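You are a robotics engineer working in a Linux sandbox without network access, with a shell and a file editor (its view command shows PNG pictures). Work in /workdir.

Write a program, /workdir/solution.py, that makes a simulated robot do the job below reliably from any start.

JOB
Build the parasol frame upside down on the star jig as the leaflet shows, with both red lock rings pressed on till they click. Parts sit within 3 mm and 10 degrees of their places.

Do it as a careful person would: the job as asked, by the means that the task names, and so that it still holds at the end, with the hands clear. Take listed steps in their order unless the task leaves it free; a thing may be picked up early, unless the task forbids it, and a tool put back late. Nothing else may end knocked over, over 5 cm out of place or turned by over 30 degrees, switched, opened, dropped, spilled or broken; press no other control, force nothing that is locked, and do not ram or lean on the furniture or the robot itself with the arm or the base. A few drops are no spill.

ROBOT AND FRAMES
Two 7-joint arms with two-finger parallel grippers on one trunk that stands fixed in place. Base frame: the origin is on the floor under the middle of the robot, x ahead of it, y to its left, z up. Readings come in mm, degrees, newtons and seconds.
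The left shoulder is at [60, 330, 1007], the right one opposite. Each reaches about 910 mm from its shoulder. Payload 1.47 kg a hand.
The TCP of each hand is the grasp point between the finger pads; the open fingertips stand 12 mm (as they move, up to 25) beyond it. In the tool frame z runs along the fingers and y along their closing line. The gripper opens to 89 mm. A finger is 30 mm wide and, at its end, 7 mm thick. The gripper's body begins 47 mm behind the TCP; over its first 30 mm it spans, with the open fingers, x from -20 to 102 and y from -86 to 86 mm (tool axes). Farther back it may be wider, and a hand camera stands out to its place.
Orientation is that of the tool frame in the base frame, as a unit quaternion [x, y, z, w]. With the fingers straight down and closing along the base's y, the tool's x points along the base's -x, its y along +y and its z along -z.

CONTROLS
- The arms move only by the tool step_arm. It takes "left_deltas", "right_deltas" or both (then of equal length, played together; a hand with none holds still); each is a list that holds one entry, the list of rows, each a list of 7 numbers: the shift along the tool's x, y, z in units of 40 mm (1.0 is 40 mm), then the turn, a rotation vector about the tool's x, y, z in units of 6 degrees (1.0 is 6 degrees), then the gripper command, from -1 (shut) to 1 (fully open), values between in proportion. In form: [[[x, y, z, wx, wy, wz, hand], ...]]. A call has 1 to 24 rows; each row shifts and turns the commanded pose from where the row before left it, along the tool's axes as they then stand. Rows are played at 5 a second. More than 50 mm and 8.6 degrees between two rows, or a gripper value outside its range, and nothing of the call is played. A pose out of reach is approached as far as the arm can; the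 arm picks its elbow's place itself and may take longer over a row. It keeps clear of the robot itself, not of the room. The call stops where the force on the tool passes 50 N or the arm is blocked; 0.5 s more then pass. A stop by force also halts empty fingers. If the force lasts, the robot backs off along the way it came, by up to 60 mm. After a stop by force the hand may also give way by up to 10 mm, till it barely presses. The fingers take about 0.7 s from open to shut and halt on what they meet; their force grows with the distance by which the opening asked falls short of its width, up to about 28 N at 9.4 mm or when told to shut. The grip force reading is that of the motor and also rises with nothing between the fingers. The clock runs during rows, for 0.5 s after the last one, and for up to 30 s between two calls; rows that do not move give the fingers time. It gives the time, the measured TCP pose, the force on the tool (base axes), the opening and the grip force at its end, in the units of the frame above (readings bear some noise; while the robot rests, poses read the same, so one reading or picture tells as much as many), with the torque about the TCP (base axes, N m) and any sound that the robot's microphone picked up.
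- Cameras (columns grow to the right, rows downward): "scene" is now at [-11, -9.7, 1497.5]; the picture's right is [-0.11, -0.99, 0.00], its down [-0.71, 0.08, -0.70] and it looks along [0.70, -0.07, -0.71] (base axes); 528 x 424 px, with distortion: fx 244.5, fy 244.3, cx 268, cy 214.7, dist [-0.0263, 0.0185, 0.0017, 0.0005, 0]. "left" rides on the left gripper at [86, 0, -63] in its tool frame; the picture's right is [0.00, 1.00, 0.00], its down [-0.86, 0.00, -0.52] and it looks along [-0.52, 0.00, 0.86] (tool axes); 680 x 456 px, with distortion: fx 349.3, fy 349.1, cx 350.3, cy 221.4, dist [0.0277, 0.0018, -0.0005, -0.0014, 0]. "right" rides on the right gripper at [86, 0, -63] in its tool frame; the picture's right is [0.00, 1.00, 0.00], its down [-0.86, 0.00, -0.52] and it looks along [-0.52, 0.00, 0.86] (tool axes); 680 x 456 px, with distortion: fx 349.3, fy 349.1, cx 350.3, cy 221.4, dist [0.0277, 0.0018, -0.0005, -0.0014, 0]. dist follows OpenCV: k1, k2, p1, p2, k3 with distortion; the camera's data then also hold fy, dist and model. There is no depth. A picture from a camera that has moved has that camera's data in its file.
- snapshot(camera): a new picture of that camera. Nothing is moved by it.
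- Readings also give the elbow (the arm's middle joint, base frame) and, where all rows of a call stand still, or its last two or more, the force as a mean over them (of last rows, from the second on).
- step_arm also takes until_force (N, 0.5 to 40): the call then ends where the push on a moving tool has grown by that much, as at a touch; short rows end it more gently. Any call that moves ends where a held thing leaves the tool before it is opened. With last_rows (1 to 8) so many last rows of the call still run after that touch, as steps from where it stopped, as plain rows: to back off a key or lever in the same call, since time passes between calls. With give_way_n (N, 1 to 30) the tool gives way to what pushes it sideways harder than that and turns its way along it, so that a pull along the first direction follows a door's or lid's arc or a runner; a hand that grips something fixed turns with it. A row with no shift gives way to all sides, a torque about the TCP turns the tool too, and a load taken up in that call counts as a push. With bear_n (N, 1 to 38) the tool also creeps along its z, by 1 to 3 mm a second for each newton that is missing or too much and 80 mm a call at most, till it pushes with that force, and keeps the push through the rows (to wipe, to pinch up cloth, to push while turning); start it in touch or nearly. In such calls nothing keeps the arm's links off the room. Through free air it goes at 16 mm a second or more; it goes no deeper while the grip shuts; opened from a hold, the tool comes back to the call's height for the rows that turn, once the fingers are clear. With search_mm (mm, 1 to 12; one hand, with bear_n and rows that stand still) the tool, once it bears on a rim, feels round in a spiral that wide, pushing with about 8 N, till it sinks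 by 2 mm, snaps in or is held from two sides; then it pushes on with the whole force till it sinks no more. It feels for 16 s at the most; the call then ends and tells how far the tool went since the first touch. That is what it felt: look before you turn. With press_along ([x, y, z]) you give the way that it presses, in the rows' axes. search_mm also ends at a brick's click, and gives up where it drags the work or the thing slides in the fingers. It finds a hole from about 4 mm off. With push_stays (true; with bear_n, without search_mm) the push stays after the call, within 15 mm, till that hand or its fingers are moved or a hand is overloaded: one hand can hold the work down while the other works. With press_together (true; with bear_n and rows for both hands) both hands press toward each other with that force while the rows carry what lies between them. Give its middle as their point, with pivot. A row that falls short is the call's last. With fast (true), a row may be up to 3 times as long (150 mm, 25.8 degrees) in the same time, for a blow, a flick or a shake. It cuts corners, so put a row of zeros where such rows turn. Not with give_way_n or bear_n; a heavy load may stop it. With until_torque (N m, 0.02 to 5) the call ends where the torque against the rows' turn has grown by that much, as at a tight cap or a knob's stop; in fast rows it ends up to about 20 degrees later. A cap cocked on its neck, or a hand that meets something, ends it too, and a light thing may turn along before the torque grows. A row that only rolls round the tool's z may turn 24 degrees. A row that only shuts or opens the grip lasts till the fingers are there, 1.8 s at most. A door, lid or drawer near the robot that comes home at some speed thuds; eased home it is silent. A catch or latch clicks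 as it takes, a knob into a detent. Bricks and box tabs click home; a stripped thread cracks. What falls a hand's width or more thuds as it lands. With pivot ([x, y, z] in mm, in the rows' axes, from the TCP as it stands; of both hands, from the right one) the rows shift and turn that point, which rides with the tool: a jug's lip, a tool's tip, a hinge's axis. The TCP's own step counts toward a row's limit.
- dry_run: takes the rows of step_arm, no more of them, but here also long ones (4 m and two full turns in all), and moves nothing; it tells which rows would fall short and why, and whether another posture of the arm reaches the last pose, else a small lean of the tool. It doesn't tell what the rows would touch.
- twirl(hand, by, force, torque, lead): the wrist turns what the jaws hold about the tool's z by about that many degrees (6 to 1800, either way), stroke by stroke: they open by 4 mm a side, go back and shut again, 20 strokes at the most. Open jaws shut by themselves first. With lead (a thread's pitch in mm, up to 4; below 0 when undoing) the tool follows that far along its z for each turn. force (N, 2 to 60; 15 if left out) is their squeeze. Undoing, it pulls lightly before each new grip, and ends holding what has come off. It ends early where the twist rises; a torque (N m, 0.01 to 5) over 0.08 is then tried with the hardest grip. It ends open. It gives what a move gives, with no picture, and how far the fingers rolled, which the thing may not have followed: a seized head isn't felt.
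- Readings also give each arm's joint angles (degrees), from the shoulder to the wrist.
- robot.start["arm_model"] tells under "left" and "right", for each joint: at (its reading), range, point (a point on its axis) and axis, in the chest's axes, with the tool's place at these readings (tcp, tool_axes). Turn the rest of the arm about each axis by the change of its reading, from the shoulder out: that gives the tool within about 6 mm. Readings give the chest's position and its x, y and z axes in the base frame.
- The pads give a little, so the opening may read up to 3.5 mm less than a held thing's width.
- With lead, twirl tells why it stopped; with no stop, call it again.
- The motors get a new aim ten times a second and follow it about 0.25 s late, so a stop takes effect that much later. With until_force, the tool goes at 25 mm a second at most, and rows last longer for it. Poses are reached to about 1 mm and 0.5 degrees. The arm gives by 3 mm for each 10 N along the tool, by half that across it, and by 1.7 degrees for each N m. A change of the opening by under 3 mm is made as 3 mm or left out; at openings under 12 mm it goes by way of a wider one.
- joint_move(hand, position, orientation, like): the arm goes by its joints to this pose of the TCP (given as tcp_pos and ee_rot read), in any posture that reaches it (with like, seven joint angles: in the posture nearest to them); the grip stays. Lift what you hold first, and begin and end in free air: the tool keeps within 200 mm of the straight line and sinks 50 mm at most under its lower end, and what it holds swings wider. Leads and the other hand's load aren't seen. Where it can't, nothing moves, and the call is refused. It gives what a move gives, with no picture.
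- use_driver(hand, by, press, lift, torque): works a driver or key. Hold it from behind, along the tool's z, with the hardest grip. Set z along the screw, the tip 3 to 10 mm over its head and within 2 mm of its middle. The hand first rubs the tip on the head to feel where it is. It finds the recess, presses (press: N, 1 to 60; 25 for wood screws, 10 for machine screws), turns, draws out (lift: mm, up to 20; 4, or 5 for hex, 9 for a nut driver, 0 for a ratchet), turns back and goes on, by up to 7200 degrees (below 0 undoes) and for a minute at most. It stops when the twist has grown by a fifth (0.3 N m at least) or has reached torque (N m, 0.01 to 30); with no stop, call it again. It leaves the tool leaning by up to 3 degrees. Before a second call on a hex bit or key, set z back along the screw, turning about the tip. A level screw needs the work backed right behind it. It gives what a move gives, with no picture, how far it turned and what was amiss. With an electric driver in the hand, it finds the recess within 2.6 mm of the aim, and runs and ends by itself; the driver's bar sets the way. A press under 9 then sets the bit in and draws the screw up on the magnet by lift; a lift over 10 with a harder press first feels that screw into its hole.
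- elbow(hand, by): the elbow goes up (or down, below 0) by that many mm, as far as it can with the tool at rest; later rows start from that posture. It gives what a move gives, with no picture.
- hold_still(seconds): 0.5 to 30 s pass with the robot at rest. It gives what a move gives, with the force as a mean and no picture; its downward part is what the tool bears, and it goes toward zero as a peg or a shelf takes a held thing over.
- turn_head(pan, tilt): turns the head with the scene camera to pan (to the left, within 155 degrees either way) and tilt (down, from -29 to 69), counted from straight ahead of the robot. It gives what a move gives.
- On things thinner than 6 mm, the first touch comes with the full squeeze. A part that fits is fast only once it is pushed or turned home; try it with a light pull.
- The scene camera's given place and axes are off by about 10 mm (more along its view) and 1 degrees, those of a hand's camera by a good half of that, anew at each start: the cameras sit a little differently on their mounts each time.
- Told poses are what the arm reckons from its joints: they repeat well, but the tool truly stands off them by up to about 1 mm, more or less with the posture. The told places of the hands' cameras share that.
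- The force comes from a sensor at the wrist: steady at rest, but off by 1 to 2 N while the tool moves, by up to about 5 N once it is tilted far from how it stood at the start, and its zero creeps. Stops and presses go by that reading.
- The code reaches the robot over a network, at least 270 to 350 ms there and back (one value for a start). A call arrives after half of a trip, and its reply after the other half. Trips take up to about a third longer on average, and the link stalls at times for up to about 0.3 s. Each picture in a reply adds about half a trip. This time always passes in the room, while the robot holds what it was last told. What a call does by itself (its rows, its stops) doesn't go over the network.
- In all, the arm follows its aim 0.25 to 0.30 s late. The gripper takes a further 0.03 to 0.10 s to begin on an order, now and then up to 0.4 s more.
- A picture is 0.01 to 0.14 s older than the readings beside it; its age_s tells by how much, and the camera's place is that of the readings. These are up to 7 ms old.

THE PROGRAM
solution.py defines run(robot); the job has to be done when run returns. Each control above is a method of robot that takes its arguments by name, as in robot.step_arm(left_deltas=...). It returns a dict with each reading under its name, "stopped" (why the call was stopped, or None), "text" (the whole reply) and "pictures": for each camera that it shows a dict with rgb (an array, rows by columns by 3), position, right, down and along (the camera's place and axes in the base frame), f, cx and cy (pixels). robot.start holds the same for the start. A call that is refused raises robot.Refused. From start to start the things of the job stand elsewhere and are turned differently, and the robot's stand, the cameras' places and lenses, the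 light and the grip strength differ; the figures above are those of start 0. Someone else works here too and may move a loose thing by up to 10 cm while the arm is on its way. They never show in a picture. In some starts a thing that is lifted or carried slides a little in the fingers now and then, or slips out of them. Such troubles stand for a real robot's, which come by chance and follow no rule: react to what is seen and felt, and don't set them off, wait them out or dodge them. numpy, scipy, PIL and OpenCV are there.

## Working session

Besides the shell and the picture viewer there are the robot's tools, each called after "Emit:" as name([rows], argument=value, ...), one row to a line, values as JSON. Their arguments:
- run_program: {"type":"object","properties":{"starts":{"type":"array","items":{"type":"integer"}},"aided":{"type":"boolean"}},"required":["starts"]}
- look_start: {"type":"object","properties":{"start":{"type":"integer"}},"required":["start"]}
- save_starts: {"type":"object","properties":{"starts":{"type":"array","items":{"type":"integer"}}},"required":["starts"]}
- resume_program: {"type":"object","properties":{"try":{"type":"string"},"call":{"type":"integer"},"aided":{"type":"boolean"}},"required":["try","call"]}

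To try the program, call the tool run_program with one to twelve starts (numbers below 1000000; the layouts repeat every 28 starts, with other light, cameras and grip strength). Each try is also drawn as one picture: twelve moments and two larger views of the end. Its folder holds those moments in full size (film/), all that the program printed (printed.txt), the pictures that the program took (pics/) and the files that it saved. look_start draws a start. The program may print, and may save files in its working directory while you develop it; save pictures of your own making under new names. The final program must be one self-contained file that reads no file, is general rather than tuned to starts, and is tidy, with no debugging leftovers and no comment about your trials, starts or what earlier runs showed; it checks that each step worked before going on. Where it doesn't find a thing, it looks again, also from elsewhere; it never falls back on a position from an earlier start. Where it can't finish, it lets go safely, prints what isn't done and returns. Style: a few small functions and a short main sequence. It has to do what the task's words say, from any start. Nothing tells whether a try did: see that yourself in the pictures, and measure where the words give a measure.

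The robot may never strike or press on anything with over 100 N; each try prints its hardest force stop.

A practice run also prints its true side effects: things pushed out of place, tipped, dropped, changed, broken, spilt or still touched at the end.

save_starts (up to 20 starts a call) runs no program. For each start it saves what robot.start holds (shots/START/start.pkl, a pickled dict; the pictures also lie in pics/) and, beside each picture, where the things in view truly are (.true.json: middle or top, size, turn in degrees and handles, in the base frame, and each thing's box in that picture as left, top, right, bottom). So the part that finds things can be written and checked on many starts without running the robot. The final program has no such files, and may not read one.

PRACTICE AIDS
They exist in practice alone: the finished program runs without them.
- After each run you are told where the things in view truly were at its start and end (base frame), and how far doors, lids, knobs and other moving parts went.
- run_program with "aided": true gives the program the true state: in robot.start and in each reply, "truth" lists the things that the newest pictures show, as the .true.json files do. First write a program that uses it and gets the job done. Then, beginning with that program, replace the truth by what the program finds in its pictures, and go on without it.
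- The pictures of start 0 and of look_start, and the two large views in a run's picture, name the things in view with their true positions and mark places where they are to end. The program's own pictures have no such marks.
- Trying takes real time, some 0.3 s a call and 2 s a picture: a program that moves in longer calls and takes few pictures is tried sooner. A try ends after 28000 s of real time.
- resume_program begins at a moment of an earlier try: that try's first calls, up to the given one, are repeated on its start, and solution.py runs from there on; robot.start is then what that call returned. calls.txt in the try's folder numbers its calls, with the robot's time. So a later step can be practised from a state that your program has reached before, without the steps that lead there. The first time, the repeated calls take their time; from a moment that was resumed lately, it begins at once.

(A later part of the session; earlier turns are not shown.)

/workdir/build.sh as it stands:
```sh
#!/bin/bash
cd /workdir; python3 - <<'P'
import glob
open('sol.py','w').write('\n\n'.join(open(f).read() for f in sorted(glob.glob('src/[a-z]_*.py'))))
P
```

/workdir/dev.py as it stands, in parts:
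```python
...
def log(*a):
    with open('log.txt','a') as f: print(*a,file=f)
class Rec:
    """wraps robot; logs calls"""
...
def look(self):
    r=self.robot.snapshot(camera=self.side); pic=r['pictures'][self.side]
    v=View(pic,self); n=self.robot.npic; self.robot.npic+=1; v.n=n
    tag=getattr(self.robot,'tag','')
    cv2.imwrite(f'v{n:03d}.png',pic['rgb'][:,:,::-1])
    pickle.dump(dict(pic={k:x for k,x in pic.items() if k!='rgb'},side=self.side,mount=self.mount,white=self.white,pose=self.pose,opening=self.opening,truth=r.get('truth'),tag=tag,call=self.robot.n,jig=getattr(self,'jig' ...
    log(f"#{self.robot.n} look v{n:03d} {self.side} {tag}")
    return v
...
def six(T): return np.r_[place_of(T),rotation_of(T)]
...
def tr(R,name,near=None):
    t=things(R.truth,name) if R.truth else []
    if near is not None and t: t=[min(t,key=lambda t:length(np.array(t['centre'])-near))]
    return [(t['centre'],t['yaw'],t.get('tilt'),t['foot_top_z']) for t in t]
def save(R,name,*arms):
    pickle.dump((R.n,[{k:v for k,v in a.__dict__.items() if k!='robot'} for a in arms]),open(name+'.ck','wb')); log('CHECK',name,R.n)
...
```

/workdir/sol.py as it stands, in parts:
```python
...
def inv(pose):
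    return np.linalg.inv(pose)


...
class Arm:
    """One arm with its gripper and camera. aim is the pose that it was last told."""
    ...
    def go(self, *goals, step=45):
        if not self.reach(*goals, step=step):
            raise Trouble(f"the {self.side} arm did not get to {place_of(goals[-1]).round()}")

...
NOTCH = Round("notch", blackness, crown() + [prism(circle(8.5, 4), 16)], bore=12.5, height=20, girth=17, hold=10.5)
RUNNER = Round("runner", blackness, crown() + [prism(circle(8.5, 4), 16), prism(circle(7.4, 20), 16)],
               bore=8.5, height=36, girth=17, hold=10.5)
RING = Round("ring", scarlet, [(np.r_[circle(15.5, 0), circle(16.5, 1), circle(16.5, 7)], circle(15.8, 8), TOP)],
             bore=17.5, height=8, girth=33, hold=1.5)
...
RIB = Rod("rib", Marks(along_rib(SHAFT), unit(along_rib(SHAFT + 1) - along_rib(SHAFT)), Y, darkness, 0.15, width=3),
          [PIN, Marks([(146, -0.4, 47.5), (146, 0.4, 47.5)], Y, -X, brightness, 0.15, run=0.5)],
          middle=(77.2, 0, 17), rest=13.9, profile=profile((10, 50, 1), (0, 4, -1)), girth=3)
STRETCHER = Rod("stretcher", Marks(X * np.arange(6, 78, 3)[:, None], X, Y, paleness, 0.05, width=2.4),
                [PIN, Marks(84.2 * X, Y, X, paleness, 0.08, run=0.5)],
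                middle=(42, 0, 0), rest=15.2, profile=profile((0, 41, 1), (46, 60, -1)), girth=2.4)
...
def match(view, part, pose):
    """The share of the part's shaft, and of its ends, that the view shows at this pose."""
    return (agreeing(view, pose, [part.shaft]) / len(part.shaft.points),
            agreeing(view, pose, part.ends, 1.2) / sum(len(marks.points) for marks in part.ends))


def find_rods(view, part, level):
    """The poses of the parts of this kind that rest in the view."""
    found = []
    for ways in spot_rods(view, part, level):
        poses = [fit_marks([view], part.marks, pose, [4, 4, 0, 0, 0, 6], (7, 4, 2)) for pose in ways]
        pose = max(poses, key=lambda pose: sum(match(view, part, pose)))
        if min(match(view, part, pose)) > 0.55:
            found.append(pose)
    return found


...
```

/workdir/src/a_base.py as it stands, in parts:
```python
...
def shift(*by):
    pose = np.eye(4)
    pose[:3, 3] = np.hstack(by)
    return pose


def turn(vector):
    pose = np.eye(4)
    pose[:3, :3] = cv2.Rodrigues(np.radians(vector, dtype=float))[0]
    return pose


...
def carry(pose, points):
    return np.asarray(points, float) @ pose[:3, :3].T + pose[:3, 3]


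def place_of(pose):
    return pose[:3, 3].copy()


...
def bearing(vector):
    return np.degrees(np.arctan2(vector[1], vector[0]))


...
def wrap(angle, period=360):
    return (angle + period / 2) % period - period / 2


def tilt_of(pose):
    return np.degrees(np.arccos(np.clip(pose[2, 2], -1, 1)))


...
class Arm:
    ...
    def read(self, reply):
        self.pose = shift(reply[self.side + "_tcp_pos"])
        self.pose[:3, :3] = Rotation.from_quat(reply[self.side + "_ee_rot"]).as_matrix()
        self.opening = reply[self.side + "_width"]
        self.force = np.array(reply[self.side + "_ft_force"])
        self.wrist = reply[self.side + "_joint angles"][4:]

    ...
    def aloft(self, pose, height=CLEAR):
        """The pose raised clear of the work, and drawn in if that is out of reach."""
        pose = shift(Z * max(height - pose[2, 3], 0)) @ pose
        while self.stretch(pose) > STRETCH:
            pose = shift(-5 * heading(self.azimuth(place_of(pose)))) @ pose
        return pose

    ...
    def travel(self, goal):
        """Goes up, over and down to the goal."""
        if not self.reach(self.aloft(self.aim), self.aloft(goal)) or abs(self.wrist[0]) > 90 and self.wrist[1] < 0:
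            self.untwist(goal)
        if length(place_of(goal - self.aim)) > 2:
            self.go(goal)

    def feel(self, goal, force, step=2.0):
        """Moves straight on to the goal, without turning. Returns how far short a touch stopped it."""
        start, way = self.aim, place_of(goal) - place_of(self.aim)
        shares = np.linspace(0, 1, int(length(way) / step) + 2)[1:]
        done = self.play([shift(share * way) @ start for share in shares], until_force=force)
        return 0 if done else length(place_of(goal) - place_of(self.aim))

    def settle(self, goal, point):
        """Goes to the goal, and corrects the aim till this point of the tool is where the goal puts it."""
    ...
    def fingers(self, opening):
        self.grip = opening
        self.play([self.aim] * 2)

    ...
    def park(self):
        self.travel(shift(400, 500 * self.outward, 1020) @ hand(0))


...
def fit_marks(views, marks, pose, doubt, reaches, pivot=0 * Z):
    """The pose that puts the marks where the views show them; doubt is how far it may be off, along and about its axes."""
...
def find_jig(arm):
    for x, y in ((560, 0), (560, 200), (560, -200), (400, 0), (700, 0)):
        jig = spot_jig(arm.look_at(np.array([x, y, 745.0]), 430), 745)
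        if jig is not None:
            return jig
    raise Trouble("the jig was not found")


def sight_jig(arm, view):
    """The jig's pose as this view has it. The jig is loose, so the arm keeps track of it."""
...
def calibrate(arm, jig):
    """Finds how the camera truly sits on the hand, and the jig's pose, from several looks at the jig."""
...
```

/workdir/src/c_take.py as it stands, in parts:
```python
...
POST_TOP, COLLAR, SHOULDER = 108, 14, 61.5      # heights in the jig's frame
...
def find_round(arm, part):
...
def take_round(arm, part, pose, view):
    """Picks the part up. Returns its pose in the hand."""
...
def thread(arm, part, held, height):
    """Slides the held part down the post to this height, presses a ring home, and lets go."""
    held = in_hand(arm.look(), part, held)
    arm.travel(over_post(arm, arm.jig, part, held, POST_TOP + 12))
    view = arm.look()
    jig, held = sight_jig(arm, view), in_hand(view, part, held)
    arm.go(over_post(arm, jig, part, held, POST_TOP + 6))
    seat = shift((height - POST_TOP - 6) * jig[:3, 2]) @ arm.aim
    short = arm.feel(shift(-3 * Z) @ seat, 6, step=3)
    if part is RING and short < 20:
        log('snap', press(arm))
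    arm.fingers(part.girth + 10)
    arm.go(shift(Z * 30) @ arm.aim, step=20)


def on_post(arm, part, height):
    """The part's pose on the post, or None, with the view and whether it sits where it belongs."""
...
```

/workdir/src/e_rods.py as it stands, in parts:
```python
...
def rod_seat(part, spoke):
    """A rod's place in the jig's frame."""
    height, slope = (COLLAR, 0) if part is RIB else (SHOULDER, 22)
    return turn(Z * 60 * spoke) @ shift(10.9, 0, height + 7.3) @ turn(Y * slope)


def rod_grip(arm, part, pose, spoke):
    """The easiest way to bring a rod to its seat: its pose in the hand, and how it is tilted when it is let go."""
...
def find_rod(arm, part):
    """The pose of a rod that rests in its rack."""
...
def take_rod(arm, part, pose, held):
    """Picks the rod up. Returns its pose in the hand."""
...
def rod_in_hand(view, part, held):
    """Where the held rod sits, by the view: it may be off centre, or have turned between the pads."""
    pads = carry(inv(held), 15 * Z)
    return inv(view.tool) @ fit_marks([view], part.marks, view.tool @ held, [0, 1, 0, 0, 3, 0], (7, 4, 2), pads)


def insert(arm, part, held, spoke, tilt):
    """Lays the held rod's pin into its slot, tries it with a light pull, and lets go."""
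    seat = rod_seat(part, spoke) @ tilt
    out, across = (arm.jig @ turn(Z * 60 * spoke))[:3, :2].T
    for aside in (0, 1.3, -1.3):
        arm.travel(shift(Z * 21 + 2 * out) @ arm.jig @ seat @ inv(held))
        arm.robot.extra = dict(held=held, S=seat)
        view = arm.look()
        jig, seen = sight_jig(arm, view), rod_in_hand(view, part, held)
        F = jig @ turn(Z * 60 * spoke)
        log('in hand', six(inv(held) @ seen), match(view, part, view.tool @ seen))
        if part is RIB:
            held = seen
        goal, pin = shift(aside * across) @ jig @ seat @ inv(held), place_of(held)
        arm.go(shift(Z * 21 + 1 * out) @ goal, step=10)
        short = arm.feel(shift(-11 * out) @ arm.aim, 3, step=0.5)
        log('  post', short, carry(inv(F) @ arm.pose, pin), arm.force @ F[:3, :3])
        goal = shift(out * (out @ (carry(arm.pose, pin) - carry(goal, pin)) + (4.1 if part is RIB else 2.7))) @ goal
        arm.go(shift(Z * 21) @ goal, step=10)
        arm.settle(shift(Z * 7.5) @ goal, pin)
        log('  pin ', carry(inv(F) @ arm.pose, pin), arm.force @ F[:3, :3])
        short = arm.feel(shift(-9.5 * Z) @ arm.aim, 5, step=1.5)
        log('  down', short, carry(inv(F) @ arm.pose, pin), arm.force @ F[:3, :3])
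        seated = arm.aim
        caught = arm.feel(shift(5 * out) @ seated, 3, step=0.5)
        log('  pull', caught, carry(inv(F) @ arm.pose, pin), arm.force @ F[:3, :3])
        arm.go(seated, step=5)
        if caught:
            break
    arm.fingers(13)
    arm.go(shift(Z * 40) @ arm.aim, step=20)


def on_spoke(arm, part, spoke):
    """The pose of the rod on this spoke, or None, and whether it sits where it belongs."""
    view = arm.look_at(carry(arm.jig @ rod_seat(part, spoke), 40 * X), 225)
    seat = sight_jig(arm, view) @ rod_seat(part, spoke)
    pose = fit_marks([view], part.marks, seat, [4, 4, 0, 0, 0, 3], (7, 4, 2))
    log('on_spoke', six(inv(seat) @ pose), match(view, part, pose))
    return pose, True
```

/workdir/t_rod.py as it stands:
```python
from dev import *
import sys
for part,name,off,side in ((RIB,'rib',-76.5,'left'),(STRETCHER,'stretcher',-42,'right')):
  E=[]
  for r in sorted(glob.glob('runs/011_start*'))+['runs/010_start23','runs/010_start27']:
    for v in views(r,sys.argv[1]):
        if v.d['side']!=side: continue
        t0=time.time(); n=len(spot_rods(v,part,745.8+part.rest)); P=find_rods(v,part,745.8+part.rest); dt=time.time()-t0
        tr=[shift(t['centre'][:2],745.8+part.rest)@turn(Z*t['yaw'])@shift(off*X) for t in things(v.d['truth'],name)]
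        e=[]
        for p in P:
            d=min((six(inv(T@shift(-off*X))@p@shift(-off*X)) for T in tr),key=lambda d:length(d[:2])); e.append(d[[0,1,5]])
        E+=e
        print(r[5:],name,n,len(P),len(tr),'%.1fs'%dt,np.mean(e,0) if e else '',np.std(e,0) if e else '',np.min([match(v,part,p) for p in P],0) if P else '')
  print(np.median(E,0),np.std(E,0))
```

```bash
cd /workdir && python t_rod.py rack 2>&1 | tail -30; python - <<'EOF'
p='src/e_rods.py'; s=open(p).read()
a=s.index('def insert'); b=s.index('def on_spoke')
s=s[:a]+'''def insert(arm, part, held, spoke, tilt):
    """Lays the held rod's pin into its slot, tries it with a light pull, and lets go."""
    seat = rod_seat(part, spoke) @ tilt
    out, across = (arm.jig @ turn(Z * 60 * spoke))[:3, :2].T
    for aside in (0, 1.3, -1.3):
        arm.travel(shift(Z * 21 + 1.5 * out) @ arm.jig @ seat @ inv(held))
        arm.robot.extra = dict(held=held, S=seat)
        view = arm.look()
        jig, seen = sight_jig(arm, view), rod_in_hand(view, part, held)
        F = jig @ turn(Z * 60 * spoke)
        log('in hand', six(inv(held) @ seen), match(view, part, view.tool @ seen))
        held = shift(Y * (seen - held)[1, 3]) @ held
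        goal, pin = shift(aside * across) @ jig @ seat @ inv(held), place_of(held)
        arm.go(shift(Z * 10.5 + 1.5 * out) @ goal, step=10)
        arm.settle(shift(Z * 7.5) @ goal, pin)
        log('  pin ', carry(inv(F) @ arm.pose, pin), arm.force @ F[:3, :3])
        short = arm.feel(shift(-13 * Z) @ arm.aim, 4, step=1.2)
        log('  down', short, carry(inv(F) @ arm.pose, pin), arm.force @ F[:3, :3])
        seated, free = arm.aim, arm.force
        arm.go(shift(3.5 * out) @ seated, step=1)
        caught = (free - arm.force) @ out
        log('  pull', caught, carry(inv(F) @ arm.pose, pin), arm.force @ F[:3, :3])
        arm.go(seated, step=5)
        break
    arm.fingers(13)
    arm.go(shift(Z * 40) @ arm.aim, step=20)


'''+s[b:]
s=s.replace('''    return inv(view.tool) @ fit_marks([view], part.marks, view.tool @ held, [0, 1, 0, 0, 3, 0], (7, 4, 2), pads)''','''    return inv(view.tool) @ fit_marks([view], part.marks, view.tool @ held, [3, 1, 0, 0, 0, 0], (7, 4, 2), pads)''')
open(p,'w').write(s)
p='src/c_take.py'; s=open(p).read()
s=s.replace('''    if part is RING and short < 20:''','''    log('thread', short, six(held))
    if part is RING and short < 20:''')
open(p,'w').write(s)
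EOF
./build.sh; cat > solution.py <<'EOF'
import sys; sys.path.insert(0,'/workdir')
from dev import *
import traceback
def guard(f,R,a,part,k):
    for i in range(2):
        try: return f(R,a,part,k)
        except Trouble as e:
            print('!',part.name,k,e); log('TROUBLE',part.name,k,e); R.tag='trouble'; a.look()
            if a.grip==0 and a.opening>1: a.feel(shift(-Z*(a.aim[2,3]-800))@a.aim,4,step=4)
            a.fingers(max(a.opening+10,20)); a.go(a.aloft(a.aim))
def mount(R,a,part,height):
    n=part.name
    R.tag='find '+n; pose,v=find_round(a,part); log('pose',six(pose),tilt_of(pose))
    R.tag='pre '+n; held=take_round(a,part,pose,v); log('held',six(held))
    R.tag='inhand '+n; a.heard=''; thread(a,part,held,height)
    R.tag='after '+n; p,v,home=on_post(a,part,height); log('RES',n,home,'snap' in a.heard,tr(R,n,carry(a.jig,Z*height)))
    if not home: print(n,'not home')
def rod(R,a,part,k):
    n=part.name; R.tag='find '+n
    pose=find_rod(a,part); held,tilt=rod_grip(a,part,pose,k); log('plan',six(held),six(tilt))
    R.tag='pre '+n; held=take_rod(a,part,pose,held); log('held',six(held))
    R.tag='inhand %s %d'%(n,k); insert(a,part,held,k,tilt)
    R.tag='after %s %d'%(n,k); on_spoke(a,part,k); S=a.jig@rod_seat(part,k); t=tr(R,n,carry(S,part.middle))[0]
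    log('RES',n,k,carry(inv(a.jig@turn(Z*60*k)),t[0]).round(1),t[3],round(wrap(t[1]-bearing(S[:,0]))),t[2])
def run(robot):
    R=Rec(robot); L,Rt=Arm(R,'left'),Arm(R,'right')
    Rt.park(); R.tag='over'
    jig=find_jig(L)
    R.tag='cal'; calibrate(L,jig)
    guard(mount,R,L,NOTCH,COLLAR); save(R,'notch',L,Rt)
    for k in range(6): guard(rod,R,L,RIB,k)
    save(R,'ribs',L,Rt)
    guard(mount,R,L,RING,COLLAR+11)
    L.park(); R.tag='cal'; calibrate(Rt,L.jig); save(R,'ring',L,Rt)
    guard(mount,R,Rt,RUNNER,SHOULDER); save(R,'runner',L,Rt)
    for k in range(6): guard(rod,R,Rt,STRETCHER,k)
    save(R,'stretchers',L,Rt)
    guard(mount,R,Rt,RING,SHOULDER+11); Rt.park()
EOF
cp solution.py old/exp024.py
```

```text
011_start10 rib 14 6 7 1.5s [ 2.67 -0.79 -0.11] [0.67 0.43 0.06] [0.92 0.75]
011_start13 rib 15 5 6 1.5s [ 1.72 -1.27 -0.31] [0.2  0.32 0.05] [0.72 1.  ]
011_start15 rib 12 5 6 1.4s [1.21 0.94 0.4 ] [0.51 0.29 0.06] [0.92 1.  ]
011_start16 rib 12 6 6 1.4s [ 0.52  0.4  -0.45] [0.38 0.35 0.04] [0.88 1.  ]
011_start18 rib 12 6 6 1.4s [ 1.46 -0.6   0.02] [0.23 0.32 0.03] [0.92 1.  ]
011_start19 rib 12 6 6 1.4s [ 0.16  0.27 -0.32] [0.45 0.66 0.05] [0.92 0.75]
011_start2 rib 13 6 6 1.5s [1.23 0.44 0.28] [0.35 0.27 0.06] [0.92 1.  ]
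011_start24 rib 13 6 6 1.5s [ 1.5  -0.03  0.36] [0.02 0.41 0.07] [0.88 1.  ]
011_start6 rib 14 4 6 1.5s [ 1.62 -1.18 -0.69] [0.31 0.08 0.02] [0.92 1.  ]
011_start8 rib 11 5 6 1.3s [ 0.93 -0.88  0.05] [0.05 0.16 0.02] [0.92 1.  ]
010_start23 rib 11 5 6 1.3s [ 0.48 -1.18 -0.02] [0.23 0.55 0.05] [0.88 1.  ]
010_start27 rib 12 6 6 1.4s [ 0.43 -0.04 -0.95] [0.47 0.33 0.06] [0.92 0.75]
[ 1.17 -0.29 -0.05] [0.79 0.8  0.4 ]
011_start10 stretcher 12 6 6 1.3s [ 1.58  1.73 -0.19] [0.28 0.75 0.03] [1. 1.]
011_start13 stretcher 6 6 6 1.1s [ 0.02 -1.06 -0.09] [0.17 0.63 0.02] [1. 1.]
011_start15 stretcher 11 6 6 1.3s [-0.57 -0.44 -0.39] [0.33 0.33 0.01] [1. 1.]
011_start16 stretcher 11 6 6 1.3s [0.58 0.4  0.51] [0.26 0.45 0.02] [1. 1.]
011_start18 stretcher 7 6 6 1.1s [ 0.18 -0.35 -0.31] [0.3  0.41 0.04] [1. 1.]
011_start19 stretcher 6 6 6 1.1s [ 0.86 -0.71 -0.17] [0.43 0.81 0.02] [1. 1.]
011_start2 stretcher 8 6 6 1.1s [ 0.09  0.58 -0.44] [0.32 0.44 0.02] [1. 1.]
011_start24 stretcher 14 6 6 1.4s [0.03 0.09 0.23] [0.27 0.67 0.03] [1. 1.]
011_start8 stretcher 12 6 6 1.3s [ 0.26 -0.51 -0.14] [0.28 0.29 0.03] [1. 1.]
010_start23 stretcher 7 6 6 1.1s [-0.33 -0.6  -0.  ] [0.05 0.47 0.03] [1. 1.]
010_start27 stretcher 13 6 6 1.4s [-0.39 -0.17  0.03] [0.32 0.34 0.04] [1. 1.]
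[ 0.03 -0.17 -0.13] [0.65 0.91 0.27]
```

```bash
cd /workdir && sed -i 's/if min(match(view, part, pose)) > 0.55:/if min(match(view, part, pose)) >= 0.5:/' src/d_rods.py && ./build.sh && python t_rod.py rack 2>&1 | head -12 | cut -c1-40; cp sol.py old/sol024.py
```

```text
011_start10 rib 14 6 7 1.5s [ 2.67 -0.79
011_start13 rib 15 5 6 1.6s [ 1.72 -1.27
011_start15 rib 12 6 6 1.4s [ 1.84  0.79
011_start16 rib 12 6 6 1.3s [ 0.52  0.4 
011_start18 rib 12 6 6 1.4s [ 1.46 -0.6 
011_start19 rib 12 6 6 1.4s [ 0.16  0.27
011_start2 rib 13 6 6 1.4s [1.23 0.44 0.
011_start24 rib 13 6 6 1.4s [ 1.5  -0.03
011_start6 rib 14 6 6 1.4s [ 3.23 -1.37 
011_start8 rib 11 6 6 1.2s [ 1.71 -0.99 
010_start23 rib 11 6 6 1.3s [-11.68  -1.
010_start27 rib 12 6 6 1.4s [ 0.43 -0.04
```

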